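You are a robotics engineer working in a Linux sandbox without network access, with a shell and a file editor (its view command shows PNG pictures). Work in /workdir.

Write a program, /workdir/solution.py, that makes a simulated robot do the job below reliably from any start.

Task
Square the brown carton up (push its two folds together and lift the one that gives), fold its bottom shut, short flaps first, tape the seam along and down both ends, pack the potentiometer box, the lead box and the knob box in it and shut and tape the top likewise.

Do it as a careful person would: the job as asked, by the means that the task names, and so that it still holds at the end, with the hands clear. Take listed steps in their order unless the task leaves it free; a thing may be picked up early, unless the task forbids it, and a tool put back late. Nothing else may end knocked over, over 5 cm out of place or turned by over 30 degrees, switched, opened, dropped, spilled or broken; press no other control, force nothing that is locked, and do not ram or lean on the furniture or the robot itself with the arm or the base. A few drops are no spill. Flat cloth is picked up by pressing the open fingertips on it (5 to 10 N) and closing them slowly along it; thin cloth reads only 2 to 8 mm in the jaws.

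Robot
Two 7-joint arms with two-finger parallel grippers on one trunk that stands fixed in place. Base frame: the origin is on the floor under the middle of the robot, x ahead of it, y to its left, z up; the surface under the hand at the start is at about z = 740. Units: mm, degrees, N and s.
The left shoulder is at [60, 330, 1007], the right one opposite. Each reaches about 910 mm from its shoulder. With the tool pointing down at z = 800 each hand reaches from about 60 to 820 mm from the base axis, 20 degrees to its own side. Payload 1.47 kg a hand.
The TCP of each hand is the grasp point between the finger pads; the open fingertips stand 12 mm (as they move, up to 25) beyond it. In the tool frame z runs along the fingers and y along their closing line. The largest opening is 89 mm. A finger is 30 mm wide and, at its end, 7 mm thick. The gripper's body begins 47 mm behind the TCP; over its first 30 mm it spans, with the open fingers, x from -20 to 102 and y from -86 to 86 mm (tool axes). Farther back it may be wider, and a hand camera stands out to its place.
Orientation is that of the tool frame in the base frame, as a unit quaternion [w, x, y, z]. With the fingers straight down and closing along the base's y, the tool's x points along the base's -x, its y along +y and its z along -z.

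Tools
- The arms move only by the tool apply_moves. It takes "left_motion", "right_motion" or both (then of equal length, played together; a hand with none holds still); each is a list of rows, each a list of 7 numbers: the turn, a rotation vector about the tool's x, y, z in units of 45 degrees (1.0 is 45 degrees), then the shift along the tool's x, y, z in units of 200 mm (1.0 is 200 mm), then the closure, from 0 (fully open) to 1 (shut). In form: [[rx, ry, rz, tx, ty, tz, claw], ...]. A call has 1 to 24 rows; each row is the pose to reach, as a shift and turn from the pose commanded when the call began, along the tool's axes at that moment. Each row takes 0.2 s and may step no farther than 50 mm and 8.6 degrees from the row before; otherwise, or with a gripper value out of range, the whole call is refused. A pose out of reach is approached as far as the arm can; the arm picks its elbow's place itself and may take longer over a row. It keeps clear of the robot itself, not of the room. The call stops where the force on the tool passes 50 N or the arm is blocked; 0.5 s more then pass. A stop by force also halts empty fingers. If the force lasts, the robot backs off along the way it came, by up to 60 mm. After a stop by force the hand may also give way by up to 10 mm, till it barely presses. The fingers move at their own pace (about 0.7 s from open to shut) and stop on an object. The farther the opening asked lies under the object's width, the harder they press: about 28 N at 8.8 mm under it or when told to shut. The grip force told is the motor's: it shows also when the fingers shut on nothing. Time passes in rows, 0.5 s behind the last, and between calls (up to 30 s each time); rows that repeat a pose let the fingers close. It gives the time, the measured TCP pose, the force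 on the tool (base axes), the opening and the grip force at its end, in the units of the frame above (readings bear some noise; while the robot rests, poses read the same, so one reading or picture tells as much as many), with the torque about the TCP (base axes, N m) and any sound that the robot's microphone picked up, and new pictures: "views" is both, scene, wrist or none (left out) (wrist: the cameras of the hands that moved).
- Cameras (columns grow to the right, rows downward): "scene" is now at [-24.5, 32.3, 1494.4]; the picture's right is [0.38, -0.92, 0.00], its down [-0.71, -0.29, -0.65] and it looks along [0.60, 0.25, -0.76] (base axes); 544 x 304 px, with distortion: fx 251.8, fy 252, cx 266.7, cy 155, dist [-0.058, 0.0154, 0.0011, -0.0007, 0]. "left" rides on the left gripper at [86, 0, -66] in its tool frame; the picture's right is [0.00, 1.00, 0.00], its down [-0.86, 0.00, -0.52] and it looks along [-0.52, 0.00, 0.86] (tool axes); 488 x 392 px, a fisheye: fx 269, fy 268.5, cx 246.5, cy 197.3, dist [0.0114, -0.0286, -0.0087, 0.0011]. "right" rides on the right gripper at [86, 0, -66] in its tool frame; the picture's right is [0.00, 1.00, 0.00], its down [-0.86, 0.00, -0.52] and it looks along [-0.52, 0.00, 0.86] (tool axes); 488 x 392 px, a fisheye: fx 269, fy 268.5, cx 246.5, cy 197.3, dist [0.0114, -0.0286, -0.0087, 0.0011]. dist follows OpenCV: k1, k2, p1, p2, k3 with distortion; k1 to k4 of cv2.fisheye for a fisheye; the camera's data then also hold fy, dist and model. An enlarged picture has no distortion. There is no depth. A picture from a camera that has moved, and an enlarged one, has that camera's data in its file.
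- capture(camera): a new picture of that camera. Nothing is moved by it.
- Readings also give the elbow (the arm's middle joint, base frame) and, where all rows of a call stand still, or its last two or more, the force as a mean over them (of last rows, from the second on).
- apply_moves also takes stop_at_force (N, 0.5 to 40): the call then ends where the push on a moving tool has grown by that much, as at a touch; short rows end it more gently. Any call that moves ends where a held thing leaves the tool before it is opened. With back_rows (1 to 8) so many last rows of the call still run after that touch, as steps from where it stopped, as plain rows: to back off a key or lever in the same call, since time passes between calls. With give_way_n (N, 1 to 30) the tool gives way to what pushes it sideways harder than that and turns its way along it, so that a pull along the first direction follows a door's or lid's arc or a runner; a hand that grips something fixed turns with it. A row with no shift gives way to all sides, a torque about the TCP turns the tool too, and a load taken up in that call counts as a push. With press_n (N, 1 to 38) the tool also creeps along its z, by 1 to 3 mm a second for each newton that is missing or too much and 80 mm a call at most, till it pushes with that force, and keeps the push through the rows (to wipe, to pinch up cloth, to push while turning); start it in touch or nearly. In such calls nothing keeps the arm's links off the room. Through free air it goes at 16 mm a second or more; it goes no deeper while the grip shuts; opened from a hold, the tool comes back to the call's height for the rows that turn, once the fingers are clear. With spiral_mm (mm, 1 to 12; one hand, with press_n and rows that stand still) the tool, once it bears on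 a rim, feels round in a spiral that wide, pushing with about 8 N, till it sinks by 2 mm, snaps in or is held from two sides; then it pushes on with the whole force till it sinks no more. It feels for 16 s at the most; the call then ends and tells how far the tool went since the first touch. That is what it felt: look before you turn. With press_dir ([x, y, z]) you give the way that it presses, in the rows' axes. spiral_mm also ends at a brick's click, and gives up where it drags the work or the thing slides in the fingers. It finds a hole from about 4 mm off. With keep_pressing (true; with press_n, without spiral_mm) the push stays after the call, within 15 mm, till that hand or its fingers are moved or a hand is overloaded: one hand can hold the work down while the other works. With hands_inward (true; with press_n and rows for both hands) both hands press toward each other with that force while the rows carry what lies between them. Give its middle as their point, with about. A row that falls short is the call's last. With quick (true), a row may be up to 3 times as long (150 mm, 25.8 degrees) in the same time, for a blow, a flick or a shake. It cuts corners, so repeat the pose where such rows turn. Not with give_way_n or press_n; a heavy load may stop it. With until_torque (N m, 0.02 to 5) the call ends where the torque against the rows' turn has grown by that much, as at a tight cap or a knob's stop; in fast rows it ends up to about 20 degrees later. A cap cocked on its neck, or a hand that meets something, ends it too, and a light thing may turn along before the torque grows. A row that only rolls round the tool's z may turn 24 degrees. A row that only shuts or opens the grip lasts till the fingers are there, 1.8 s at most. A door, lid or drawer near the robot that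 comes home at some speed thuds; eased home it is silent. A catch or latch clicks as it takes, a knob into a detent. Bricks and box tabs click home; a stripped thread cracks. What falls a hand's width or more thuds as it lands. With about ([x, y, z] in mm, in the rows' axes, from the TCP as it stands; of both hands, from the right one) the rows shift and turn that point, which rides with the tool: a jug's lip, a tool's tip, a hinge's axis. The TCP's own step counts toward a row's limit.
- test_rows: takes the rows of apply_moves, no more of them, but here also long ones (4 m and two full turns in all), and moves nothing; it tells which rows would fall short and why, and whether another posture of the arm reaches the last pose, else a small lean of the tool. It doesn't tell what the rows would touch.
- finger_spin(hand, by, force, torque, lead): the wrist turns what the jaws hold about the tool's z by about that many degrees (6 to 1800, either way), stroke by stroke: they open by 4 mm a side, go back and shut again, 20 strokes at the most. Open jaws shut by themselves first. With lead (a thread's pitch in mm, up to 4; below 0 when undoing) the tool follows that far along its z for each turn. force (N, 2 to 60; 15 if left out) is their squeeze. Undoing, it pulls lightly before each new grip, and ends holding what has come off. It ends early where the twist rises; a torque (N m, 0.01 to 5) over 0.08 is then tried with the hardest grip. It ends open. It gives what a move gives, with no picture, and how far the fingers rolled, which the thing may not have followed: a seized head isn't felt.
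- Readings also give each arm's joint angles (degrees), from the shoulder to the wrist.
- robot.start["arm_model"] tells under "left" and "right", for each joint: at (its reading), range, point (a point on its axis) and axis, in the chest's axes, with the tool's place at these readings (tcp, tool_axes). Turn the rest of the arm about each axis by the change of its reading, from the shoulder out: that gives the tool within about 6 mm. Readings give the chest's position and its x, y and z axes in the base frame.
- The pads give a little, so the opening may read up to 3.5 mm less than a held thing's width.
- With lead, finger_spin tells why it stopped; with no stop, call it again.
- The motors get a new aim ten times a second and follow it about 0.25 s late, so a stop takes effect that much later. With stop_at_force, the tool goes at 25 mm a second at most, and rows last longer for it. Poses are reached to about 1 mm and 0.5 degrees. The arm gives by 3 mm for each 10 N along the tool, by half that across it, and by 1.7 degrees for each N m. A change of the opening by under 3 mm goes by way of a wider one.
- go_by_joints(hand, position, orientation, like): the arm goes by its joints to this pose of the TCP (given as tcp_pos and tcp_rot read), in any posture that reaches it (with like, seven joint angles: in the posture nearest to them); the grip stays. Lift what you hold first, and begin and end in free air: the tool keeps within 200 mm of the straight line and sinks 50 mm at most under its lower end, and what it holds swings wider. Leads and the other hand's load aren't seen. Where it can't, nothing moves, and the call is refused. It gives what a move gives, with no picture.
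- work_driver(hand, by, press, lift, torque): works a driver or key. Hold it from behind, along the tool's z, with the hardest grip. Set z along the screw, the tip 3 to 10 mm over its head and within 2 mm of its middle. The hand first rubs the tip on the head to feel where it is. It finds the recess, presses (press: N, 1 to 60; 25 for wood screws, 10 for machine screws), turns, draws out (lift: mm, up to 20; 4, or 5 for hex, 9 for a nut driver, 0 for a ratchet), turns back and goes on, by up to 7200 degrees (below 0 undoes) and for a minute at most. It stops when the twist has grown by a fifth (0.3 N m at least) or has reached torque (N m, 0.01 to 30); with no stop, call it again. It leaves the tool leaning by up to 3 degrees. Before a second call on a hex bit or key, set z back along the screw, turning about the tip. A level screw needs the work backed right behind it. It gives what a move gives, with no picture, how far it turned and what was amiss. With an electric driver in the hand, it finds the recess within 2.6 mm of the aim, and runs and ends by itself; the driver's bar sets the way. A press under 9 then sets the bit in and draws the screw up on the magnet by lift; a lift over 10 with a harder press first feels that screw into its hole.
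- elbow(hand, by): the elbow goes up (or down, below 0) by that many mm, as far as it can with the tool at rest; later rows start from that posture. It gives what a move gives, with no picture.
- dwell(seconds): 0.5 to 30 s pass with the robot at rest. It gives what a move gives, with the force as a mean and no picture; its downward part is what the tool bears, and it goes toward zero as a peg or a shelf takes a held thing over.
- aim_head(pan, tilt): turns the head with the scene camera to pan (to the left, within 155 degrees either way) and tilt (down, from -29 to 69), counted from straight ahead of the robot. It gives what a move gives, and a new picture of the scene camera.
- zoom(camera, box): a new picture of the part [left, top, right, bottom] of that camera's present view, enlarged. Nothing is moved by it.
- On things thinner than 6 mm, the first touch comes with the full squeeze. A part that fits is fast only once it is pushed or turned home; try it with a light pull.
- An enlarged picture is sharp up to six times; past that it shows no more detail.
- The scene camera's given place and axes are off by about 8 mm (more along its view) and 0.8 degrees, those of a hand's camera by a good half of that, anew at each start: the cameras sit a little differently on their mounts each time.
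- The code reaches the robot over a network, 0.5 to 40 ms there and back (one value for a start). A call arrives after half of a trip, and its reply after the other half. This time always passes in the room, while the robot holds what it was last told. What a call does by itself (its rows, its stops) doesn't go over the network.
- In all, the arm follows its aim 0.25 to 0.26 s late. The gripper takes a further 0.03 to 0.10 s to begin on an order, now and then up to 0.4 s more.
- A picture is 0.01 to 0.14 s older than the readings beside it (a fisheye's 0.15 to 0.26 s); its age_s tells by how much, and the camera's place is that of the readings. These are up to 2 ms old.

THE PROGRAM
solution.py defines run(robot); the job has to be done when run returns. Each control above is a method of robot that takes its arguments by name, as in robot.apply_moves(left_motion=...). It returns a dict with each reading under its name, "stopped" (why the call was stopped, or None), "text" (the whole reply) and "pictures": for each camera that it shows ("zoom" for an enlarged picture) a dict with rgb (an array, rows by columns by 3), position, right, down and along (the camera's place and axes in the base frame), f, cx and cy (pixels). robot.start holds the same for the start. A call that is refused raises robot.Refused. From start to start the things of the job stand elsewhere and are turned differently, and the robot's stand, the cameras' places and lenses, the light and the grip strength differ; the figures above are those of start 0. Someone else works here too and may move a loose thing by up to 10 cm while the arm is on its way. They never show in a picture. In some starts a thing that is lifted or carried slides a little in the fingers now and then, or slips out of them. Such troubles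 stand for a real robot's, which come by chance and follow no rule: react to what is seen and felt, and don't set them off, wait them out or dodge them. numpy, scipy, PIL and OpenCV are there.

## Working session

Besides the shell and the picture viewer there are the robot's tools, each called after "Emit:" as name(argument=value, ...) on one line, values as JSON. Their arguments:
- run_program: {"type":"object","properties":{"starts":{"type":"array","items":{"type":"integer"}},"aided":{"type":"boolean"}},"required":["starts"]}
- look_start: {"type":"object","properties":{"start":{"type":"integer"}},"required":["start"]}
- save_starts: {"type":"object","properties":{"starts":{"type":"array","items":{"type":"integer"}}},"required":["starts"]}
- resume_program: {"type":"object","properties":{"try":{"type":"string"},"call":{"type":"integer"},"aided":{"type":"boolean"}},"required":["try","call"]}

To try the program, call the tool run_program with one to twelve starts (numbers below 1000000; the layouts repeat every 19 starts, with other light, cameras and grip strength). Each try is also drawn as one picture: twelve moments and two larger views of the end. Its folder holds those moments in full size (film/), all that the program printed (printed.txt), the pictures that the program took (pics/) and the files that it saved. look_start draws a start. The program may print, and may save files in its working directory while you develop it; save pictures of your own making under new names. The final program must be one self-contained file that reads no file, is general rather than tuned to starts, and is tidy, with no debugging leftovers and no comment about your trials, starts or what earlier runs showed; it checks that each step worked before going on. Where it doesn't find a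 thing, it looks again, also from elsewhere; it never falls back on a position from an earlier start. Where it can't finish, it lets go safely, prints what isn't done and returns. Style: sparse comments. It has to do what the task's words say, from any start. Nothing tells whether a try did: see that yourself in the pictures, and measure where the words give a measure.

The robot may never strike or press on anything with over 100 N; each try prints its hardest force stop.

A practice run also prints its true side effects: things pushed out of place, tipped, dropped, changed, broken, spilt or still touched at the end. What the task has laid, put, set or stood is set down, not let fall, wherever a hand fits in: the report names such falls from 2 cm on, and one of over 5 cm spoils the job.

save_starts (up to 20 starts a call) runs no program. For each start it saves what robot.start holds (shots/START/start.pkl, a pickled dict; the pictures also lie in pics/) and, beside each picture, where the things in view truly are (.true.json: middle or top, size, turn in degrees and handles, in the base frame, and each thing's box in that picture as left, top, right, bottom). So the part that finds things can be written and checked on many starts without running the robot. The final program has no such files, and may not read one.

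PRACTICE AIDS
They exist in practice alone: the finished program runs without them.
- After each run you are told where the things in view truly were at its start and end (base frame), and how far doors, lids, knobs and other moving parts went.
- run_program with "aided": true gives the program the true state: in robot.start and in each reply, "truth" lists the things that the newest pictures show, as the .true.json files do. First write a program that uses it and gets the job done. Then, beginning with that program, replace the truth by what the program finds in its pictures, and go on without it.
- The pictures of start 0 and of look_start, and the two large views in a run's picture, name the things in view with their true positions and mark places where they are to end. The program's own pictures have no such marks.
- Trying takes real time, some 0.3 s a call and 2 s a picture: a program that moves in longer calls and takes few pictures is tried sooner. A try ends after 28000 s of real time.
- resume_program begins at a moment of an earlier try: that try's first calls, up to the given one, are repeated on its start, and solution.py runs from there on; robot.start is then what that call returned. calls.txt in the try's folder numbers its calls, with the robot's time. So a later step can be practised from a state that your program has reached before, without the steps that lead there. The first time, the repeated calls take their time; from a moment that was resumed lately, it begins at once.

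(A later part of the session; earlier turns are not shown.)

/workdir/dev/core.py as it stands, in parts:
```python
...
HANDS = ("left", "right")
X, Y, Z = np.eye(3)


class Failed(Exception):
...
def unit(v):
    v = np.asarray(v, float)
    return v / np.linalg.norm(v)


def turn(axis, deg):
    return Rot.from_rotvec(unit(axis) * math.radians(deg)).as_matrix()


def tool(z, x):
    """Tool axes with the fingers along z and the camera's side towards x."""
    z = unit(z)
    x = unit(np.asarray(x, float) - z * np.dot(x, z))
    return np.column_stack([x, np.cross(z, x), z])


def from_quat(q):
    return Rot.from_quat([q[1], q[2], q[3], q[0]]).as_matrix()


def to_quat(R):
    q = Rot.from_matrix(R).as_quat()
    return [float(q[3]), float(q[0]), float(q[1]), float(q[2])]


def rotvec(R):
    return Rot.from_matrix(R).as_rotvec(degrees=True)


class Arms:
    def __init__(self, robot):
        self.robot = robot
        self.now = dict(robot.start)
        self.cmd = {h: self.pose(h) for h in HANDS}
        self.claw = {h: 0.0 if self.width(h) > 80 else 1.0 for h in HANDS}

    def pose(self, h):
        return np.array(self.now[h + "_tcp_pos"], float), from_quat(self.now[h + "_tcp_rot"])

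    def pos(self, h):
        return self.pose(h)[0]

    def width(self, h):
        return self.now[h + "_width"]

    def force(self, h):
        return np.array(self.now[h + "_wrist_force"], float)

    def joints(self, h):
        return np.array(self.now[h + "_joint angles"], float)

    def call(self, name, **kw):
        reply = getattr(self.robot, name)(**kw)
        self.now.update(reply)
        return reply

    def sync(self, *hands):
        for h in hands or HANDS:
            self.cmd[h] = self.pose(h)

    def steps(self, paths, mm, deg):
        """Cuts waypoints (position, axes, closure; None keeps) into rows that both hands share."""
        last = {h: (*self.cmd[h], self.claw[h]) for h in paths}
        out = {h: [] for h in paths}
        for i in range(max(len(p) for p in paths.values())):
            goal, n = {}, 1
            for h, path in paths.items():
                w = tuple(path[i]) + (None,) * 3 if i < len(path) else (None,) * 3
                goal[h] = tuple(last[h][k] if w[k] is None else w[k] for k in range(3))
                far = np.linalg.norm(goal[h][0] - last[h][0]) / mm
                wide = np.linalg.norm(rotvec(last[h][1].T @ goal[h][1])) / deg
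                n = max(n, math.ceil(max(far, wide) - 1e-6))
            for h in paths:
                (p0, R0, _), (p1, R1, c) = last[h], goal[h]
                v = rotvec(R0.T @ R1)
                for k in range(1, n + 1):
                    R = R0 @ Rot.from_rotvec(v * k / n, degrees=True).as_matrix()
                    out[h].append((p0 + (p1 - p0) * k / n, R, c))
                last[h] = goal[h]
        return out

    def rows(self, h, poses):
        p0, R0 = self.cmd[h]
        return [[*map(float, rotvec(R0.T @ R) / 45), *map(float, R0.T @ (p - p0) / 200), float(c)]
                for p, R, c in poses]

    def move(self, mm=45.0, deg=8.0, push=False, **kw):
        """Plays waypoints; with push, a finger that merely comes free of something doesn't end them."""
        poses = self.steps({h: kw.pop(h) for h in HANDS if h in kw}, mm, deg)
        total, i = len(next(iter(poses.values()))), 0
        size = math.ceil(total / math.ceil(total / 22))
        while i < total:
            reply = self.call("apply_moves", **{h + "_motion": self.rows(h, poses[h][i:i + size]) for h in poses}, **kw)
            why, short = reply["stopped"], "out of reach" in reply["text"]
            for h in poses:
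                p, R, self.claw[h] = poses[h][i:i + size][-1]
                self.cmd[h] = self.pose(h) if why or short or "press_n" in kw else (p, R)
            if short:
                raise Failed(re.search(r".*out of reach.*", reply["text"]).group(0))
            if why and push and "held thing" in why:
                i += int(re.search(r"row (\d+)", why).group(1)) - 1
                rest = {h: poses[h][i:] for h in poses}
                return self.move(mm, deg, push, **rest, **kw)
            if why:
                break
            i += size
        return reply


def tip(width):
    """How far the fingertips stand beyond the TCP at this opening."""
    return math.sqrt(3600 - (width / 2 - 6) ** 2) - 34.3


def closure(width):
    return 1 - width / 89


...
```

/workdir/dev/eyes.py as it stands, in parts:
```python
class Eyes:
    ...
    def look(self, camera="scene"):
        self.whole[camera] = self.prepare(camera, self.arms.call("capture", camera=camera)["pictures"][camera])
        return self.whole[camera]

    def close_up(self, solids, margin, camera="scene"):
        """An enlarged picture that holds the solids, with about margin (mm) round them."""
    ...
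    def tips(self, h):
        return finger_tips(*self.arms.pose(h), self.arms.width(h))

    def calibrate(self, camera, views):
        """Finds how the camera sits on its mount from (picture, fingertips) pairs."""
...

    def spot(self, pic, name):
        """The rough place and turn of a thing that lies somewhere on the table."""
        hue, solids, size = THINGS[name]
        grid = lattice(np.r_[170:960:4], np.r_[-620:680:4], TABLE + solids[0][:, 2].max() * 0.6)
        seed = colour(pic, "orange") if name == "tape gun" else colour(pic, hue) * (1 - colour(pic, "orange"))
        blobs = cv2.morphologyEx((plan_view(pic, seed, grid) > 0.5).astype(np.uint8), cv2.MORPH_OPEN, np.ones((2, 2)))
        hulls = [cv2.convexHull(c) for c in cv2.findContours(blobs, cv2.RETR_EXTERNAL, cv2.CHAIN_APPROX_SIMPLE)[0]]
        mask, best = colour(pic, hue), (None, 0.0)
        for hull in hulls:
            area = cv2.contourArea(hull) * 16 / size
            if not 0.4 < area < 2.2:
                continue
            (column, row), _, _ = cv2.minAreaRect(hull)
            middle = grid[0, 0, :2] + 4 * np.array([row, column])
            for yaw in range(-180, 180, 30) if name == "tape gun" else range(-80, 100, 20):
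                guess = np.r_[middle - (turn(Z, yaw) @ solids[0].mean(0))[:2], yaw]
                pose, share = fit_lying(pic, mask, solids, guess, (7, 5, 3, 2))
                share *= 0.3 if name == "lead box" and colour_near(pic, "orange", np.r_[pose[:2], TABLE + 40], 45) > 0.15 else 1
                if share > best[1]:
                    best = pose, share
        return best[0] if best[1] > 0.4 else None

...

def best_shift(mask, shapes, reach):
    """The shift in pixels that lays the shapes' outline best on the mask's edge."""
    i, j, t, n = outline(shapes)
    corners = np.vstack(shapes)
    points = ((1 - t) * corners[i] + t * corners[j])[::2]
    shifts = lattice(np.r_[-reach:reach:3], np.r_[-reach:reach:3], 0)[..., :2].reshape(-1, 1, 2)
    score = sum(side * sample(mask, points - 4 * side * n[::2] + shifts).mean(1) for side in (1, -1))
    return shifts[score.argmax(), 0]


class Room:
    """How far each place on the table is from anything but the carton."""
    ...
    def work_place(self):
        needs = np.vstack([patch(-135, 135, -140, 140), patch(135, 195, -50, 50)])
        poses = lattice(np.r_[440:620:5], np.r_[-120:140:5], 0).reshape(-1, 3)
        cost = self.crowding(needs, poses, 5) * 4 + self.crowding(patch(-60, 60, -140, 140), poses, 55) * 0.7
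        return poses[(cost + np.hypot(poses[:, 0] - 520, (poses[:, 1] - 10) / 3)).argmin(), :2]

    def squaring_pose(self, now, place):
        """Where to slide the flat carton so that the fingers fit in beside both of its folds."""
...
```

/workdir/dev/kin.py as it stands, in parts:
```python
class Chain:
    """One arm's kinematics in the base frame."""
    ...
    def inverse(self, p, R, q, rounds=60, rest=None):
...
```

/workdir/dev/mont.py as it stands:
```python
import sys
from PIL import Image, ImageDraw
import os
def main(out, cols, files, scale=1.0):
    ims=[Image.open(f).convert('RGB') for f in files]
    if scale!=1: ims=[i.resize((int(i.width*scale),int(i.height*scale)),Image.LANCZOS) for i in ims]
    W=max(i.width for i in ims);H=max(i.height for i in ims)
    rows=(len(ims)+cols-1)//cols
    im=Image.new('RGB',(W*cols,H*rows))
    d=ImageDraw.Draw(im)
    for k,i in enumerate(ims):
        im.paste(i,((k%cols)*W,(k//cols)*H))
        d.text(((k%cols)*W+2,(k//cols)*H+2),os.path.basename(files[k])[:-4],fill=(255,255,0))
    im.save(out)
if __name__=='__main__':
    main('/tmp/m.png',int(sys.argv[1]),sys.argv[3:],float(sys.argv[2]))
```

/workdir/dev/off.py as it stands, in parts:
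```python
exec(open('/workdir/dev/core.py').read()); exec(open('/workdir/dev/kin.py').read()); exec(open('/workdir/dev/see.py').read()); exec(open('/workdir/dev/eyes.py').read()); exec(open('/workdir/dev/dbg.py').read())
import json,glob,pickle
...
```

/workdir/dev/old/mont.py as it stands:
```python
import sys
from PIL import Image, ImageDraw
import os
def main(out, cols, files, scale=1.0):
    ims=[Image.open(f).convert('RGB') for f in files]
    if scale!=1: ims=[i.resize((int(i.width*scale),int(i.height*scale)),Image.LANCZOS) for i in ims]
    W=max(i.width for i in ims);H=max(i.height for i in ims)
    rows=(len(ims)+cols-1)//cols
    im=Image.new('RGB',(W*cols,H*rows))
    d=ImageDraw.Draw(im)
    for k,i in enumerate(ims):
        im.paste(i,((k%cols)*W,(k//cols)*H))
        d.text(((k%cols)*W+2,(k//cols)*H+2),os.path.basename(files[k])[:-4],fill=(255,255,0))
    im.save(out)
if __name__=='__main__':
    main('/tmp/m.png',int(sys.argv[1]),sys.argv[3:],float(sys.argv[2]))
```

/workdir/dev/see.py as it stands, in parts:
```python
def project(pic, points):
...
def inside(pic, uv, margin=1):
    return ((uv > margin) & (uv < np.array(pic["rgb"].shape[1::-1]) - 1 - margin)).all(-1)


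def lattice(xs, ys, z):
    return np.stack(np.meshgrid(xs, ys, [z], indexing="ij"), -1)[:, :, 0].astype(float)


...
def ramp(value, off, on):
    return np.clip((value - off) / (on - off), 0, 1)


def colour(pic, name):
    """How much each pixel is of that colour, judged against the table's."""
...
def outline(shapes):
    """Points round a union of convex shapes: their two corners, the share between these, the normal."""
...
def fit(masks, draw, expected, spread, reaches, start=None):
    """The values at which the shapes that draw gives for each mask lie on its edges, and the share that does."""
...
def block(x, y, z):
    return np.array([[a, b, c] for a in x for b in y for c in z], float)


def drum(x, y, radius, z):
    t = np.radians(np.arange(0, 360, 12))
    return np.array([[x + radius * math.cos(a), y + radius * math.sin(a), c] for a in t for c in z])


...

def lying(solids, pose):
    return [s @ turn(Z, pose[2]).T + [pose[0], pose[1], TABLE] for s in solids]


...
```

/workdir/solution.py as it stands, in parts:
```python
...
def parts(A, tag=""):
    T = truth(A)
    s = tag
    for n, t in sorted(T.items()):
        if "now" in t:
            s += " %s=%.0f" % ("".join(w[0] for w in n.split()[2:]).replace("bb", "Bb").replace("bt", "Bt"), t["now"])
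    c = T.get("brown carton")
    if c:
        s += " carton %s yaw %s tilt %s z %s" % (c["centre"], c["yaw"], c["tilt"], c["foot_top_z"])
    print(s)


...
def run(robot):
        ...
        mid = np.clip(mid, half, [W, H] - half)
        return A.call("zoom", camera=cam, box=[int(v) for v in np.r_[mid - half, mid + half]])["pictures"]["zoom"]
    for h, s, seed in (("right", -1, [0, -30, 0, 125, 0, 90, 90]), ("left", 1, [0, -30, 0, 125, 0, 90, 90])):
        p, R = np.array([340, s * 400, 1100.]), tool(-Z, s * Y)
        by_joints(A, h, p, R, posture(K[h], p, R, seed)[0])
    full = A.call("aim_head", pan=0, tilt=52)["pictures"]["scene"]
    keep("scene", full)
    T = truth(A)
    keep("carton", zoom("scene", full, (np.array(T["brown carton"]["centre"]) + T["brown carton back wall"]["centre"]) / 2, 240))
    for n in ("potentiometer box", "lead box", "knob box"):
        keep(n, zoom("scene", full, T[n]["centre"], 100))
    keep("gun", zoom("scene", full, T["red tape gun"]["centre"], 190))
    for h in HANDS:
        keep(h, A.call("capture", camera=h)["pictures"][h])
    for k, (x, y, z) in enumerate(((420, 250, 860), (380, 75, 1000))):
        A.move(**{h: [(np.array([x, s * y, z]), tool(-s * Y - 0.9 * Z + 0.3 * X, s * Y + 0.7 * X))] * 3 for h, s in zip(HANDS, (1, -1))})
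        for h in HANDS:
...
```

View /tmp/m.png

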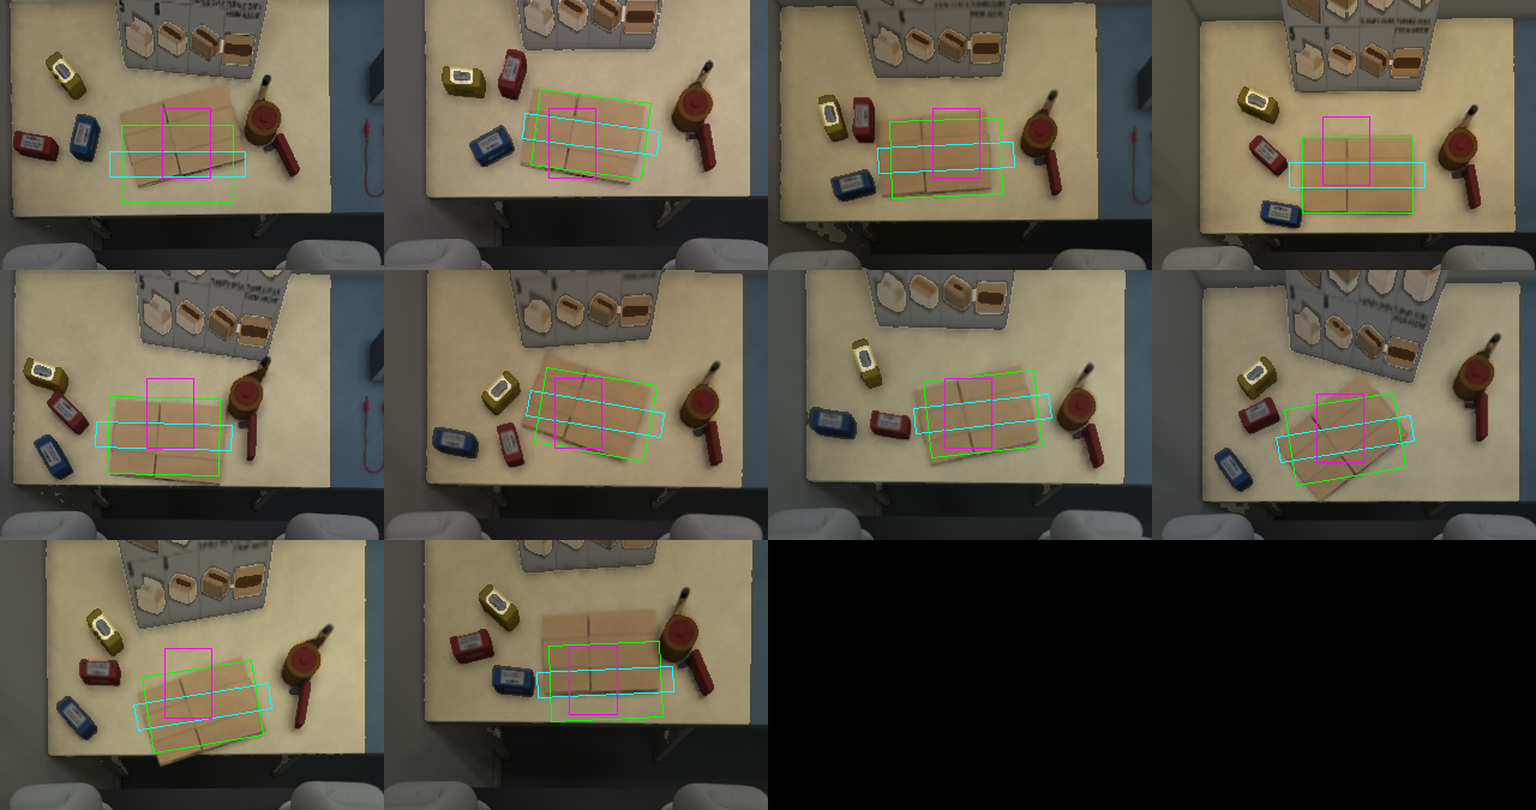

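```bash
cd /workdir; python3 - <<'E'
s=open('/workdir/dev/eyes.py').read()
a=s.index('    def spot(');b=s.index('def best_shift')
s=s[:a]+'''    def match(self, pic, hue, model, guesses, spread, reaches=(24, 16, 10, 6, 4, 3, 3)):
        mask = colour(pic, hue)
        return max((fit([mask], lambda v: [[project(pic, s) for s in placed(model, v)]], guess, spread, reaches)
                    for guess in guesses), key=lambda found: found[1])

    def search(self, hue, model, guess, spread, turns, camera):
        """Tries every patch of the right colour and size on the table."""
        pic = self.look(camera)
        middle = np.mean([s.mean(0) for s in model(*guess[3:])], 0)
        grid = lattice(np.r_[150:960:5], np.r_[-650:700:5], TABLE + middle[2]).reshape(-1, 3)
        uv = project(pic, grid)
        blobs = cv2.morphologyEx((colour(pic, hue) > 0.5).astype(np.uint8), cv2.MORPH_CLOSE, np.ones((5, 5)))
        spots = []
        for contour in cv2.findContours(blobs, cv2.RETR_EXTERNAL, cv2.CHAIN_APPROX_NONE)[0]:
            away = np.linalg.norm(uv - contour[:, 0].mean(0), axis=1)
            at = grid[away.argmin()]
            guesses = [np.r_[(at - turn(Z, guess[2] + t) @ middle)[:2], guess[2] + t, guess[3:]] for t in turns]
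            size = cv2.contourArea(cv2.convexHull(project(pic, np.vstack(placed(model, guesses[0]))).astype(np.float32)))
            ratio = cv2.contourArea(cv2.convexHull(contour)) / max(size, 1)
            if away.min() < 5 and 0.35 < ratio < 2.6:
                spots.append((abs(math.log(ratio)), len(spots), guesses))
        for _, _, guesses in sorted(spots)[:3]:
            pic = self.close_up([s for g in guesses for s in placed(model, g)], 15, camera)
            values, share = self.match(pic, hue, model, guesses, spread, (40, 30, 24, 16, 10, 6, 4, 3))
            if share > 0.25:
                values, share = self.measure(hue, model, values, spread, camera)
            if share > SURE[hue]:
                return values
        return None

    def measure(self, hue, model, guess, spread, camera="scene"):
        return self.match(self.close_up(placed(model, guess), 30, camera), hue, model, [guess], spread)

    def find(self, hue, model, guess, spread=(), turns=(0, -25, 25), known=True, cameras=("scene", *HANDS)):
        """The values (x, y, yaw and the model's own) of a thing on the table, or None."""
        guess, spread = np.array(guess, float), np.r_[60, 60, 30, spread]
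        for camera in cameras:
            if known:
                values, share = self.measure(hue, model, guess, spread, camera)
                if share > SURE[hue]:
                    return values
            values = self.search(hue, model, guess, spread, turns, camera)
            if values is not None:
                return values
        return None


'''+s[b:]
open('/workdir/dev/eyes.py','w').write(s)
s=open('/workdir/dev/see.py').read()
a=s.index('def lying(')
s=s[:a]+'''def placed(model, values):
    return [s @ turn(Z, values[2]).T + [values[0], values[1], TABLE] for s in model(*values[3:])]


def box_model():
    return [block((-57.5, 57.5), (-26, 26), (0, 40))]


def gun_model():
    return [drum(35.5, 9, 53, (5, 54)), block((-152, -26), (-28, -6), (16, 42))]


def flat_model():
    return [block((-49, 49), (-185, 185), (0, 10)), block((-125, 125), (-180, 180), (0, 10))]


def tube_model(angle):
    """The opened carton as it lies on a long wall; angle is that of its short walls."""
    low = block((-125, 125), (-112.5, 112.5), (0, 3))
    return [np.vstack([low, low + 154 * (math.sin(math.radians(angle)) * Z - math.cos(math.radians(angle)) * Y)])]


def open_model(middle, near=0.0, far=0.0, left=0.0, right=0.0):
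    """The standing carton with its walls' middle at that height and its upper flaps folded in by these angles."""
    solids = [block((-113.5, 113.5), (-78.5, 78.5), (0, middle + 49))]
    for out, half, wide, hinge, angle in ((-X, 112, 71, 47, near), (X, 112, 71, 47, far), (Y, 77, 108, 51, left), (-Y, 77, 108, 51, right)):
        up = math.cos(math.radians(angle)) * Z - math.sin(math.radians(angle)) * out
        along = np.cross(Z, out)
        solids.append(block((0, 76), (-wide, wide), (-1.7, 1.7)) @ [up, along, np.cross(up, along)] + half * out + (middle + hinge) * Z)
    return solids


def shut_model(middle):
    return [block((-113.5, 113.5), (-78.5, 78.5), (0, middle + 49)), block((-110, 110), (-78, 78), (middle, middle + 53))]


TABLE = 740.0
SURE = {"brown": 0.45, "gun": 0.45, "red": 0.6, "blue": 0.55, "yellow": 0.55}
BOXES = {"potentiometer box": "blue", "lead box": "red", "knob box": "yellow"}
'''
open('/workdir/dev/see.py','w').write(s)

s=open('/workdir/dev/core.py').read()
a=s.index('class Arms');b=s.index('def tip(')
arms='''class Arms:
    def __init__(self, robot):
        self.robot = robot
        self.now = dict(robot.start)
        self.chain = {h: Chain(robot.start, h) for h in HANDS}
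        self.cmd = {h: self.pose(h) for h in HANDS}
        self.claw = {h: closure(self.width(h)) for h in HANDS}
        self.heard = ""

    def pose(self, h):
        return np.array(self.now[h + "_tcp_pos"], float), from_quat(self.now[h + "_tcp_rot"])

    def pos(self, h):
        return self.pose(h)[0]

    def width(self, h):
        return self.now[h + "_width"]

    def force(self, h):
        return np.array(self.now[h + "_wrist_force"], float)

    def joints(self, h):
        return np.array(self.now[h + "_joint angles"], float)

    def call(self, name, **kw):
        reply = getattr(self.robot, name)(**kw)
        self.now.update(reply)
        self.heard += " ".join(re.findall(r"heard: .*", reply["text"]))
        return reply

    def sync(self, *hands):
        """Later moves count from where the hands truly are, which takes out the arms' own errors."""
        for h in hands or HANDS:
            self.cmd[h] = self.pose(h)

    def jump(self, h, p, R, like):
        like = np.array(like, float)
        joints, _ = self.chain[h].inverse(p, R, like, rest=like)
        reply = self.call("go_by_joints", hand=h, position=p.tolist(), orientation=to_quat(R), like=joints.tolist())
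        self.sync(h)
        if reply["stopped"]:
            raise Failed(f"the {h} arm was stopped: {reply['stopped']}")

    def steps(self, paths, mm, deg):
        """Cuts waypoints (position, axes, closure; None keeps) into rows that both hands share."""
        last = {h: (*self.cmd[h], self.claw[h]) for h in paths}
        out = {h: [] for h in paths}
        for i in range(max(len(p) for p in paths.values())):
            goal, n = {}, 1
            for h, path in paths.items():
                w = tuple(path[i]) + (None,) * 3 if i < len(path) else (None,) * 3
                goal[h] = tuple(last[h][k] if w[k] is None else w[k] for k in range(3))
                far = np.linalg.norm(goal[h][0] - last[h][0]) / mm
                wide = np.linalg.norm(rotvec(last[h][1].T @ goal[h][1])) / deg
                n = max(n, math.ceil(max(far, wide) - 1e-6))
            for h in paths:
                (p0, R0, _), (p1, R1, c) = last[h], goal[h]
                v = rotvec(R0.T @ R1)
                for k in range(1, n + 1):
                    R = R0 @ Rot.from_rotvec(v * k / n, degrees=True).as_matrix()
                    out[h].append((p0 + (p1 - p0) * k / n, R, c))
                last[h] = goal[h]
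        return out

    def rows(self, h, poses):
        p0, R0 = self.cmd[h]
        return [[*map(float, rotvec(R0.T @ R) / 45), *map(float, R0.T @ (p - p0) / 200), float(np.clip(c, 0, 1))]
                for p, R, c in poses]

    def play(self, mm=45.0, deg=8.0, frame=None, holding=False, **kw):
        """Plays waypoints, given in frame (origin, axes), and tells why they were stopped, if they were."""
        paths = {h: kw.pop(h) for h in HANDS if h in kw}
        if frame is not None:
            paths = {h: [framed(frame, w) for w in path] for h, path in paths.items()}
        poses = self.steps(paths, mm, deg)
        total, i, freed = len(next(iter(poses.values()))), 0, 0
        while i < total:
            size = math.ceil((total - i) / math.ceil((total - i) / 22))
            reply = self.call("apply_moves", **{h + "_motion": self.rows(h, poses[h][i:i + size]) for h in poses}, **kw)
            why, short = reply["stopped"], re.search(r".*out of reach.*", reply["text"])
            for h in poses:
                p, R, self.claw[h] = poses[h][i + size - 1]
                self.cmd[h] = self.pose(h) if why or short or "press_n" in kw else (p, R)
            if short:
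                raise Failed(short.group(0))
            # a finger that comes free of what it pushed is reported like a lost load
            if why and "held thing" in why and not holding and freed < 8:
                row = re.search(r"row (\\d+)", why)
                i, freed = i + (int(row.group(1)) - 1 if row else size - 1), freed + 1
                rest = self.steps({h: poses[h][i:] for h in poses}, max(mm, 20), deg)
                poses, total, i = rest, len(next(iter(rest.values()))), 0
            elif why:
                return why
            else:
                i += size
        return None

    def move(self, **kw):
        why = self.play(**kw)
        if why:
            raise Failed(f"a move was stopped: {why}")

    def hover(self, **kw):
        self.move(**kw)
        self.sync(*[h for h in HANDS if h in kw])

    def shift(self, by, *hands, **kw):
        self.move(**{h: [(self.cmd[h][0] + by,)] for h in hands}, **kw)


def framed(frame, waypoint):
    p, R, claw = (*waypoint, None, None)[:3]
    return frame[0] + frame[1] @ p, None if R is None else frame[1] @ R, claw


def frame_at(pose, height=0.0):
    return np.array([pose[0], pose[1], TABLE + height]), turn(Z, pose[2])


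'''
s=s[:a]+arms+s[b:]
s=s.replace('X, Y, Z = np.eye(3)\n','X, Y, Z = np.eye(3)\nSIDE = {"left": 1, "right": -1}\n')
open('/workdir/dev/core.py','w').write(s)
E
cat > dev/job.py <<'E'


def rise(angle):
    """Direction of a short wall of the lying carton, which rises from flat by angle."""
    return math.sin(math.radians(angle)) * Z - math.cos(math.radians(angle)) * Y


def side_grip(point, n, d, width=60, lean=26):
    """Pose that lays the edges of both fingertips on a wall with outward normal n, coming along d."""
    R = tool(math.cos(math.radians(lean)) * d - math.sin(math.radians(lean)) * n, n)
    return point - R @ [-15, 0, tip(width)], R, closure(width)


def wrapped(angle, period=360):
    return (angle + period / 2) % period - period / 2


READY = {h: (np.array([340, 400 * SIDE[h], 1100.0]), tool(-Z, SIDE[h] * Y), 0.0) for h in HANDS}
READY_JOINTS = [0, -30, 0, 125, 0, 90, 90]
ON_FLAPS, ON_BOTTOM = 126.0, 53.0


class Job:
    def __init__(self, robot):
        self.arms = Arms(robot)
        self.eyes = Eyes(self.arms)
        self.carton = self.place = self.gun_home = None

    def stand_back(self, *hands):
        hands = hands or HANDS
        self.arms.hover(**{h: [(np.maximum(self.arms.cmd[h][0], 1000 * Z - 1000 * (X + Y)),), READY[h]] for h in hands})

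    def see(self, what, hue, model, guess, spread=(), **kw):
        values = self.eyes.find(hue, model, guess, spread, **kw)
        if values is None:
            raise Failed(f"the {what} can't be seen as expected")
        note(self, what, values)
        return values

    def survey(self):
        A, E = self.arms, self.eyes
        for h in HANDS[::-1]:
            A.jump(h, *READY[h][:2], READY_JOINTS)
        A.call("aim_head", pan=0, tilt=52)
        for camera in ("scene", *HANDS):
            E.look(camera)
        for shift in (0, 50, -40):
            views = []
            for p in ([420, 250, 880], [380, 75, 1000]):
                A.move(**{h: [(np.multiply(p, [1, s, 1]) + shift * X, tool([0.3, -s, -0.9], [0.7, s, 0]), 0.0)] * 3 for h, s in SIDE.items()})
                views += [(E.close_up(E.tips(h), 40), E.tips(h)) for h in HANDS]
            if E.calibrate("scene", views):
                break
        else:
            raise Failed("the head's camera doesn't show the fingers")
        A.move(**{h: [(np.array([480, 250 * s, 960.0]), READY[h][1])] * 3 for h, s in SIDE.items()})
        for h in HANDS:
            E.calibrate(h, [(E.look(h), E.tips(h))])
        self.stand_back()
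        note(self, "cameras", np.r_[E.error["scene"], E.error["left"], E.error["right"]])
        self.carton = self.see("flat carton", "brown", flat_model, (480, 0, 0), turns=range(-60, 61, 20), known=False)
        self.gun_home = self.see("tape gun", "gun", gun_model, (520, -350, 0), turns=range(-180, 180, 30), known=False)
        self.place = Room(E.look()).work_place()
        note(self, "place", self.place)

    def make_room(self):
        A = self.arms
        for _ in range(2):
            now = self.carton
            goal = Room(self.eyes.look()).squaring_pose(now, self.place)
            if np.allclose(goal, now):
                return
            note(self, "slide to", goal)

            def over(pose, height):
                return {h: framed(frame_at(pose), ([0, 125 * s, 11 + height + tip(60)], READY[h][1], closure(60))) for h, s in SIDE.items()}
            A.hover(**{h: [(w[0] + 80 * Z, *w[1:]), w] for h, w in over(now, 45).items()})
            A.move(**{h: [w] for h, w in over(now, 5).items()}, mm=12)
            depth = 0.0
            while depth < 9 and min(A.force(h)[2] for h in HANDS) < 5:
                A.move(**{h: [w] * 3 for h, w in over(now, -depth).items()})
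                depth += 1.5
            state(self, "pressed")
            A.move(**{h: [over(now + (goal - now) * t, 1.5 - depth)[h] for t in np.linspace(0, 1, 6)] for h in HANDS}, mm=10, deg=2.5)
            state(self, "slid")
            self.stand_back()
            self.carton = self.see("flat carton", "brown", flat_model, goal)

    def pop_open(self):
        """Pushes the folds together and lifts the right one, which gives."""
        A, F = self.arms, frame_at(self.carton)
        corner, claw = np.array([-15, 0, tip(70)]), closure(70)

        def left(y, z, lean=4):
            R = turn(X, -lean) @ READY["left"][1]
            return np.array([0, y, z]) - R @ corner, R, claw

        def right(point):
            R = turn(X, -6) @ READY["right"][1]
            return point - R @ corner, R, claw
        A.hover(frame=F, left=[left(193, 160), left(193, 75)], right=[right([0, -193, 160]), right([0, -193, 75])])
        if not self.unmoved("brown", flat_model, self.carton):
            return False
        A.hover(frame=F, left=[left(193, 15)], right=[right([0, -193, 13.5])], mm=15, stop_at_force=12)
        A.move(frame=F, left=[left(193, 3), left(189, 3)], right=[right([0, -193, 1.5]), right([0, -173, 1.5])], mm=4)
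        state(self, "pushed")
        A.move(frame=F, right=[right([0, y, z]) for y, z in ((-173, 21.5), (-149, 21.5), (-169, 31.5))], mm=4)
        state(self, "popped")
        hinge = np.array([0, -32, -6])
        angles = np.linspace(20, 75, 12)
        A.move(frame=F, right=[right(hinge + 144 * rise(a)) for a in angles],
               left=[left(189, np.interp(a, [20, 75], [3, 9]), np.interp(a, [20, 75], [4, 14])) for a in angles])
        state(self, "75")
        A.move(frame=F, right=[right(hinge + 150 * rise(a)) for a in (65, 55, 45, 40)] + [right(hinge + 150 * rise(40) + [0, -30, 40])])
        A.move(frame=F, left=[left(197, 12, 14), left(197, 100, 14)])
        self.carton = np.r_[framed(F, ([0, 77, 0],))[0][:2], self.carton[2]]
        return True

    def unmoved(self, hue, model, pose, camera="scene"):
        values, share = self.eyes.measure(hue, model, pose, (60, 60, 30), camera)
        note(self, "unmoved? %.2f" % share, values - pose)
        return share > 0.3 and np.abs(values - pose).max() < 6

    def overfold(self, start, slide):
        """Hooks the upper right fold and takes the walls well past square, since they spring back."""
        A, F = self.arms, frame_at(self.carton)
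        H, claw = turn(X, 15) @ tool(-Z, X), closure(60)

        def moved(a):
            return -slide * ramp(a, 42, 86) * Y

        def hook(a, down, y=0.0):
            return np.array([0, y - 109, 3 - down]) + 150 * rise(a) + moved(a) - H @ [0, 30, tip(60)], H, claw

        def stop(a, off=0.0, up=0.0):
            R = turn(X, -np.interp(a, [50, 88], [14, 25])) @ READY["left"][1]
            return np.array([0, 112 + off, np.interp(a, [50, 88], [9, 26]) + up]) + moved(a) - R @ [-15, 0, tip(70)], R, closure(70)
        if start < 70:
            A.hover(frame=F, left=[stop(20, 8, 140), stop(20, 8, 40)], right=[hook(start, -140, -16), hook(start, -45, -16)])
            A.move(frame=F, left=[stop(20, 8), stop(20, 2)], right=[hook(start, 9, -14)], mm=10)
            angles = np.linspace(start, 88, 16)
            A.move(frame=F, left=[stop(a) for a in angles], right=[hook(a, 8, np.interp(a, [30, 60], [9, 3])) for a in angles])
            state(self, "88")
            A.move(frame=F, right=[hook(88, 17)], mm=3)
            A.move(frame=F, left=[stop(88, 25, 40), stop(88, 130, 220)])
        else:
            A.hover(frame=F, right=[hook(start, -120, -12), hook(start, -30, -12)])
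            A.move(frame=F, right=[hook(start, 6, -10), hook(start, 8), hook(88, 17)], mm=5)
        state(self, "press")
        A.play(frame=F, right=[hook(a, 19) for a in np.linspace(90, 134, 12)], stop_at_force=25)
        state(self, "peak")
        A.move(frame=F, right=[hook(a, 12) for a in np.linspace(130, 90, 8)] + [hook(90, -40)], mm=12)
        self.carton = np.r_[framed(F, (moved(90),))[0][:2], self.carton[2]]

    def square(self):
        angle, slide = 0.0, 80
        for _ in range(6):
            if angle < 12:
                self.carton = self.see("flat carton", "brown", flat_model, self.carton)
                self.make_room()
                if not self.pop_open():
                    self.stand_back()
                    continue
                expected = 25
            else:
                self.overfold(angle, slide if angle < 45 else 0)
                expected, slide = 88, 0
            self.stand_back()
            *self.carton, angle = self.see("opened carton", "brown", tube_model, [*self.carton, expected], [25])
            if abs(angle - 90) < 7:
                return
            if angle < 12:
                self.carton = np.r_[framed(frame_at(self.carton), ([0, -74, 0],))[0][:2], self.carton[2]]
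        raise Failed("the carton doesn't stay square")

    def carry(self, centre, n, half, d, path):
        """Squeezes the carton between two walls and takes it through (centre, turn) waypoints onto the table."""
        A = self.arms

        def grips(gap, at=centre, Q=np.eye(3)):
            return {h: side_grip(at + Q @ n * s * (half + gap), Q @ n * s, Q @ d) for h, s in SIDE.items()}

        def both(*poses):
            return {h: [pose[h] for pose in poses] for h in HANDS}

        def squeeze(Q=np.eye(3)):
            return (A.force("left") - A.force("right")) @ Q @ n / 2
        top = max(centre[2] + 90, 960)
        A.hover(**both(grips(45, centre + (top - centre[2]) * Z), grips(22)))
        gap = 0.0
        A.move(**both(grips(gap), grips(gap), grips(gap)), mm=5)
        while squeeze() < 8.5:
            gap -= np.clip((10.5 - squeeze()) / 2.2, 1, 4)
            if gap < -14:
                raise Failed("the carton isn't between the hands")
            A.move(**both(*[grips(gap)] * 3))
        state(self, "squeezed %.1f" % gap)
        at, Q = path[-1]
        A.move(**both(*[grips(gap, *w) for w in path[:-1]], grips(gap, at + 10 * Z, Q)), mm=20)
        state(self, "carried")
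        A.play(**both(grips(gap, at - 7 * Z, Q)), mm=1.5, stop_at_force=3)
        state(self, "set %.1f" % (A.pos("left")[2] - grips(gap, at, Q)["left"][0][2]))
        A.move(**both(grips(4, at, Q), grips(22, at, Q)), mm=6)
        A.move(**both(grips(40, at + max(top - at[2], 90) * Z, Q)))

    def tip_over(self, centre, yaw, half, end, clear):
        """Turns the carton a quarter turn, its near side up, and sets it down straight with its middle at end."""
        n = turn(Z, yaw) @ Y
        path = [(centre + 25 * Z, np.eye(3))]
        for t in np.linspace(0, 1, 13)[1:]:
            at = centre + (end - centre) * t
            at[2] = max(at[2] + 20, np.interp(t, [0, 0.3, 0.85, 1], [centre[2], clear, clear, end[2]]))
            path.append((at, turn(Z, -yaw * t) @ turn(n, 90 * t)))
        self.carry(centre, n, half, unit(np.cross(n, Z) - Z), path + [(end, path[-1][1])])

    def straighten(self, middle, model):
        """Turns the standing carton till its seam points at the robot, and sets it on the work place."""
        for _ in range(5):
            self.stand_back()
            self.carton = self.see("standing carton", "brown", model, self.carton)
            yaw = wrapped(self.carton[2], 180)
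            if abs(yaw) < 3 and np.abs((self.carton[:2] - self.place) / [12, 25]).max() < 1:
                self.carton[2] = yaw
                return
            grip, half, by = (yaw, 78.7, -yaw) if abs(yaw) < 52 else (wrapped(yaw + 90, 180), 113.7, np.sign(yaw) * 43 - yaw)
            start, end = frame_at(self.carton, middle + 10)[0], np.r_[self.place, TABLE + middle + 10]
            path = [(start + (end - start) * t + 12 * Z, turn(Z, by * t)) for t in np.linspace(0, 1, 7)]
            self.carry(start, turn(Z, grip) @ Y, half, -Z, path + [(end, turn(Z, by))])
            self.carton = np.r_[self.place, yaw + by]
        raise Failed("the carton doesn't stand straight")

    def stand_up(self):
        self.tip_over(frame_at(self.carton, 78.7)[0], self.carton[2], 113.7, np.r_[self.place - [25, 0], TABLE + ON_FLAPS], TABLE + 163)
        self.carton = np.r_[self.place - [25, 0], 90]
        self.straighten(ON_FLAPS, lambda: open_model(ON_FLAPS))
E
cat > dev/dev.py <<'E'


def note(job, tag, values):
    T = truth(job.arms) if job.arms.now.get("truth") else {}
    s = ""
    if "carton" in tag and "brown carton" in T and "brown carton back wall" in T:
        a, b = (np.array(T[n]["centre"]) for n in ("brown carton", "brown carton back wall"))
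        s = " true %s front %s yaw %s" % ((a + b) / 2, a[:2], T["brown carton"]["yaw"])
    if "carton" in tag:
        s += "".join(" %s=%.0f" % ("".join(w[0] for w in n.split()[2:]), t["now"]) for n, t in sorted(T.items()) if "now" in t and (t["now"] or "wall" in n))
    for n in T:
        if "carton" not in tag and tag in n:
            s = " true %s %s" % (T[n]["centre"], T[n].get("yaw"))
    print("%s %s%s [%.2f]" % (tag, np.round(values, 1).tolist(), s, getattr(job.eyes, "share", 0)))


def state(job, tag):
    A = job.arms
    print("  %s t=%.0f" % (tag, A.now["clock"]), *["%s e%s F%s w%.0f" % (h[0], np.round(A.pos(h) - A.cmd[h][0]).astype(int).tolist(), A.force(h).tolist(), A.width(h)) for h in HANDS])


def dev_run(robot, stages, saved=None):
    import pickle, base64, zlib, traceback
    job = Job(robot)
    count = [0]
    call = job.arms.call
    def counted(name, **kw):
        count[0] += 1
        return call(name, **kw)
    job.arms.call = counted
    match = job.eyes.match
    def matched(pic, hue, model, *a, **kw):
        v, share = match(pic, hue, model, *a, **kw)
        job.eyes.share = share
        cv2.imwrite("fit_%03d.png" % count[0], overlay(pic, placed(model, v))[..., ::-1])
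        return v, share
    job.eyes.match = matched
    if saved:
        d = pickle.loads(zlib.decompress(base64.b64decode(saved)))
        count[0] = d["count"]
        job.__dict__.update(d["job"]); job.eyes.__dict__.update(d["eyes"]); job.arms.__dict__.update(d["arms"])
    def save(name):
        whole = {"scene": {**{k: v for k, v in job.eyes.whole["scene"].items() if k != "tint"}, "rgb": np.zeros_like(job.eyes.whole["scene"]["rgb"])}} if job.eyes.whole else {}
        d = dict(count=count[0], job={k: v for k, v in job.__dict__.items() if k not in ("arms", "eyes", "save")},
                 eyes=dict(error=job.eyes.error, table=job.eyes.table, whole=whole), arms=dict(cmd=job.arms.cmd, claw=job.arms.claw))
        open("state_%s.txt" % name, "w").write(base64.b64encode(zlib.compress(pickle.dumps(d))).decode())
        print("== %s: call %d t=%.0f" % (name, count[0], job.arms.now["clock"]))
    job.save = save
    try:
        for stage in stages:
            save(re.sub(r"\W+", "", stage))
            eval("job." + stage if "." not in stage.split("(")[0] else stage, globals(), dict(job=job))
        save("end")
    except Exception:
        print(traceback.format_exc()[-900:])
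        state(job, "failed"); print(job.arms.joints("left"), job.arms.joints("right"))
        job.arms.call("capture", camera="scene")


def overlay(pic, solids, im=None, col=(0, 255, 0)):
    im = (pic['rgb'] if im is None else im).copy()
    sh = [project(pic, s) for s in solids]; i, j, t, n = outline(sh); c = np.vstack(sh)
    for p in (1 - t) * c[i] + t * c[j]:
        if inside(pic, p, 2): im[int(round(p[1])), int(round(p[0]))] = col
    return im


def truth(A):
    t = A.now.get("truth")
    if isinstance(t, dict):
        t = t.get("things", t)
    return {x["name"]: x for x in t}
E
cat > dev/mk.sh <<'E'
#!/bin/bash
# mk.sh 'stage();stage()' [state file]
cd /workdir
cat dev/core.py dev/kin.py dev/see.py dev/eyes.py dev/job.py $(ls dev/job[2-9].py 2>/dev/null) dev/dev.py $(ls dev/x.py 2>/dev/null) > solution.py
S=None; [ -n "$2" ] && S="\"$(cat $2)\""
printf '\n\ndef run(robot):\n    dev_run(robot, %s, %s)\n' "$(python3 -c "import sys;print(sys.argv[1].split(';'))" "$1")" "$S" >> solution.py
python3 -m py_compile solution.py && python3 -m pyflakes solution.py 2>/dev/null | head
E
dev/mk.sh 'survey();square();stand_up()'
```

```text
(no output)
```

Emit:
run_program(starts=[0], aided=true)

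```text
start 0: the program ran to its end; ended at 60 s after 57 calls; force stops 0; side effects: pot box is still touched; picture: runs/040_start0/film.png
truly, at the start (base frame, mm): brown carton middle [515.0, 99.0, 742.0], turned -76.0 degrees; potentiometer box middle [518.0, 340.0, 760.0], turned -14.0 degrees; brown carton inside top [472.0, 89.0, 818.0], turned -76.0 degrees; lead box middle [495.0, 498.0, 760.0], turned 79.0 degrees; knob box middle [719.0, 398.0, 760.0], turned -140.0 degrees; brown carton back bottom flap middle [464.0, -67.0, 751.0], turned to 0.0 degrees (shut 90.0, open 0.0); brown carton back wall middle [551.0, -47.0, 751.0], turned to 178.0 degrees (shut 90.0, open 0.0); brown carton front bottom flap middle [429.0, 78.0, 742.0], turned to 0.0 degrees (shut 90.0, open 0.0); brown carton left bottom flap middle [425.0, 113.0, 748.0], turned to 0.0 degrees (shut 90.0, open 0.0); brown carton left wall middle [507.0, 133.0, 748.0], turned to 2.0 degrees (shut 90.0, open 0.0); brown carton back top flap middle [637.0, -26.0, 751.0], turned to 0.0 degrees (shut 90.0, open 0.0); brown carton front top flap middle [602.0, 120.0, 742.0], turned to 0.0 degrees (shut 90.0, open 0.0); red tape gun middle [521.0, -255.0, 769.0], turned 25.0 degrees; brown carton left top flap middle [590.0, 153.0, 748.0], turned to 0.0 degrees (shut 90.0, open 0.0); carton leaflet middle [835.0, -7.0, 873.0], turned -97.0 degrees
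truly, at the end (base frame, mm): brown carton middle [418.0, 202.0, 742.0], turned -89.0 degrees; potentiometer box middle [516.0, 344.0, 760.0], turned -13.0 degrees; brown carton inside top [373.0, 201.0, 818.0], turned -89.0 degrees; lead box middle [495.0, 498.0, 760.0], turned 79.0 degrees; knob box middle [719.0, 398.0, 760.0], turned -140.0 degrees; red tape gun middle [385.0, -163.0, 769.0], turned -1.0 degrees; brown carton right wall middle [420.0, 16.0, 744.0], turned to 2.0 degrees (shut 90.0, open 0.0); brown carton left wall middle [417.0, 237.0, 748.0], turned to 2.0 degrees (shut 90.0, open 0.0); brown carton right top flap middle [505.0, 18.0, 744.0], turned to -0.0 degrees (shut 90.0, open 0.0); brown carton left top flap middle [502.0, 238.0, 748.0], turned to 0.4 degrees (shut 90.0, open 0.0); brown carton back wall middle [420.0, 52.0, 751.0], turned to 178.0 degrees (shut 90.0, open 0.0); brown carton right bottom flap middle [335.0, 15.0, 744.0], turned to -0.0 degrees (shut 90.0, open 0.0); brown carton left bottom flap middle [332.0, 236.0, 748.0], turned to 0.3 degrees (shut 90.0, open 0.0); brown carton back top flap middle [508.0, 53.0, 751.0], turned to 0.0 degrees (shut 90.0, open 0.0); brown carton back bottom flap middle [331.0, 51.0, 751.0], turned to 0.4 degrees (shut 90.0, open 0.0); brown carton front top flap middle [507.0, 203.0, 742.0], turned to -0.0 degrees (shut 90.0, open 0.0)
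truly, parts that move: brown carton back bottom flap turns from 90 (shut) to 0 (open) degrees: 0 at the start, 0 to 0.5 on the way, 0.4 at the end; brown carton back wall turns from 90 (shut) to 0 (open) degrees: 178 at the start, 178 to 178 on the way, 178 at the end; brown carton front bottom flap turns from 90 (shut) to 0 (open) degrees: 0 at the start, 0 to 0.1 on the way, 0.1 at the end; brown carton left bottom flap turns from 90 (shut) to 0 (open) degrees: 0 at the start, 0 to 0.3 on the way, 0.3 at the end; brown carton left wall turns from 90 (shut) to 0 (open) degrees: 2 at the start, 2 to 2 on the way, 2 at the end; brown carton back top flap turns from 90 (shut) to 0 (open) degrees: 0 at the start, 0 to 0 on the way, 0 at the end; brown carton front top flap turns from 90 (shut) to 0 (open) degrees: 0 at the start, 0 to 0.1 on the way, -0 at the end; brown carton left top flap turns from 90 (shut) to 0 (open) degrees: 0 at the start, 0 to 0.4 on the way, 0.4 at the end
== survey: call 0 t=0
cameras [-0.1, 0.2, 0.6, 0.2, 2.2, 0.6, 0.1, 0.0, 0.1, -3.0, -1.7, 2.9, 0.1, -0.1, 0.0, -3.3, -5.0, 7.2] [0.00]
flat carton [561.4, -80.5, 14.9] [0.46]
tape gun [522.1, -253.8, 25.6] true [521.0, -255.0, 769.0] 25.0 [0.84]
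place [520.0, 10.0] [0.84]
== square: call 23 t=19
flat carton [561.4, -80.3, 14.9] [0.46]
slide to [441.4, -0.3, 3.7] [0.46]
  pressed t=28 l e[0, 0, 3] F[-2.2, -0.9, 5.8] w60 r e[2, 0, 8] F[-1.2, -1.1, 16.0] w65
  slid t=33 l e[4, 0, 3] F[2.5, -2.2, 6.4] w61 r e[7, -1, 8] F[4.4, -4.3, 18.0] w64
flat carton [469.0, 90.6, 7.4] lbf=0 lw=2 [0.70]
slide to [409.0, 130.6, 0.0] [0.70]
  pressed t=46 l e[0, 0, 2] F[-2.3, 1.6, 7.3] w61 r e[1, 0, 4] F[-2.5, 0.1, 7.4] w61
  slid t=49 l e[2, -3, 2] F[1.2, -1.5, 6.3] w61 r e[3, -3, 4] F[2.3, -1.0, 6.7] w61
flat carton [419.5, 124.8, 1.4] fbf=0 ftf=0 lbf=0 lw=2 [0.92]
unmoved? 0.82 [0.2, -0.0, 0.0] [0.82]
age.split("(")[0] else stage, globals(), dict(job=job))
    ~~~~^^^^^^^^^^^^^^^^^^^^^^^^^^^^^^^^^^^^^^^^^^^^^^^^^^^^^^^^^^^^^^^^^^^^^^^^^^^^^^^^^^^^^^^
  File "<string>", line 1, in <module>
  File "solution.py", line 694, in square
    if not self.pop_open():
           ~~~~~~~~~~~~~^^
  File "solution.py", line 637, in pop_open
    A.hover(frame=F, left=[left(193, 15)], right=[right([0, -193, 13.5])], mm=15, stop_at_force=12)
    ~~~~~~~^^^^^^^^^^^^^^^^^^^^^^^^^^^^^^^^^^^^^^^^^^^^^^^^^^^^^^^^^^^^^^^^^^^^^^^^^^^^^^^^^^^^^^^^
  File "solution.py", line 149, in hover
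    self.move(**kw)
    ~~~~~~~~~^^^^^^
  File "solution.py", line 146, in move
    raise Failed(f"a move was stopped: {why}")
<run_path>.Failed: a move was stopped: stopped in row 5 (left hand): the force on the tool changed by as much as was asked; the commanded pose now lies on the row's line, as far along as the tool got

  failed t=60 l e[0, 0, 0] F[-0.8, -0.6, 1.7] w70 r e[0, 0, 0] F[1.1, 0.0, 0.7] w70
[  2.7  -1.8  -4.9 152.8   8.6  27.9  81.6] [ 37.9  13.8  -1.9 131.5  -7.4  38.2 130.8]
```

```bash
cd /workdir; R=runs/040_start0; ls $R/fit*; python3 dev/mont.py 3 1 $(ls $R/fit* | head -6)
```

```text
runs/040_start0/fit_018.png
runs/040_start0/fit_019.png
runs/040_start0/fit_021.png
runs/040_start0/fit_022.png
runs/040_start0/fit_024.png
runs/040_start0/fit_033.png
runs/040_start0/fit_035.png
runs/040_start0/fit_036.png
runs/040_start0/fit_038.png
runs/040_start0/fit_041.png
runs/040_start0/fit_043.png
runs/040_start0/fit_053.png
runs/040_start0/fit_055.png
```

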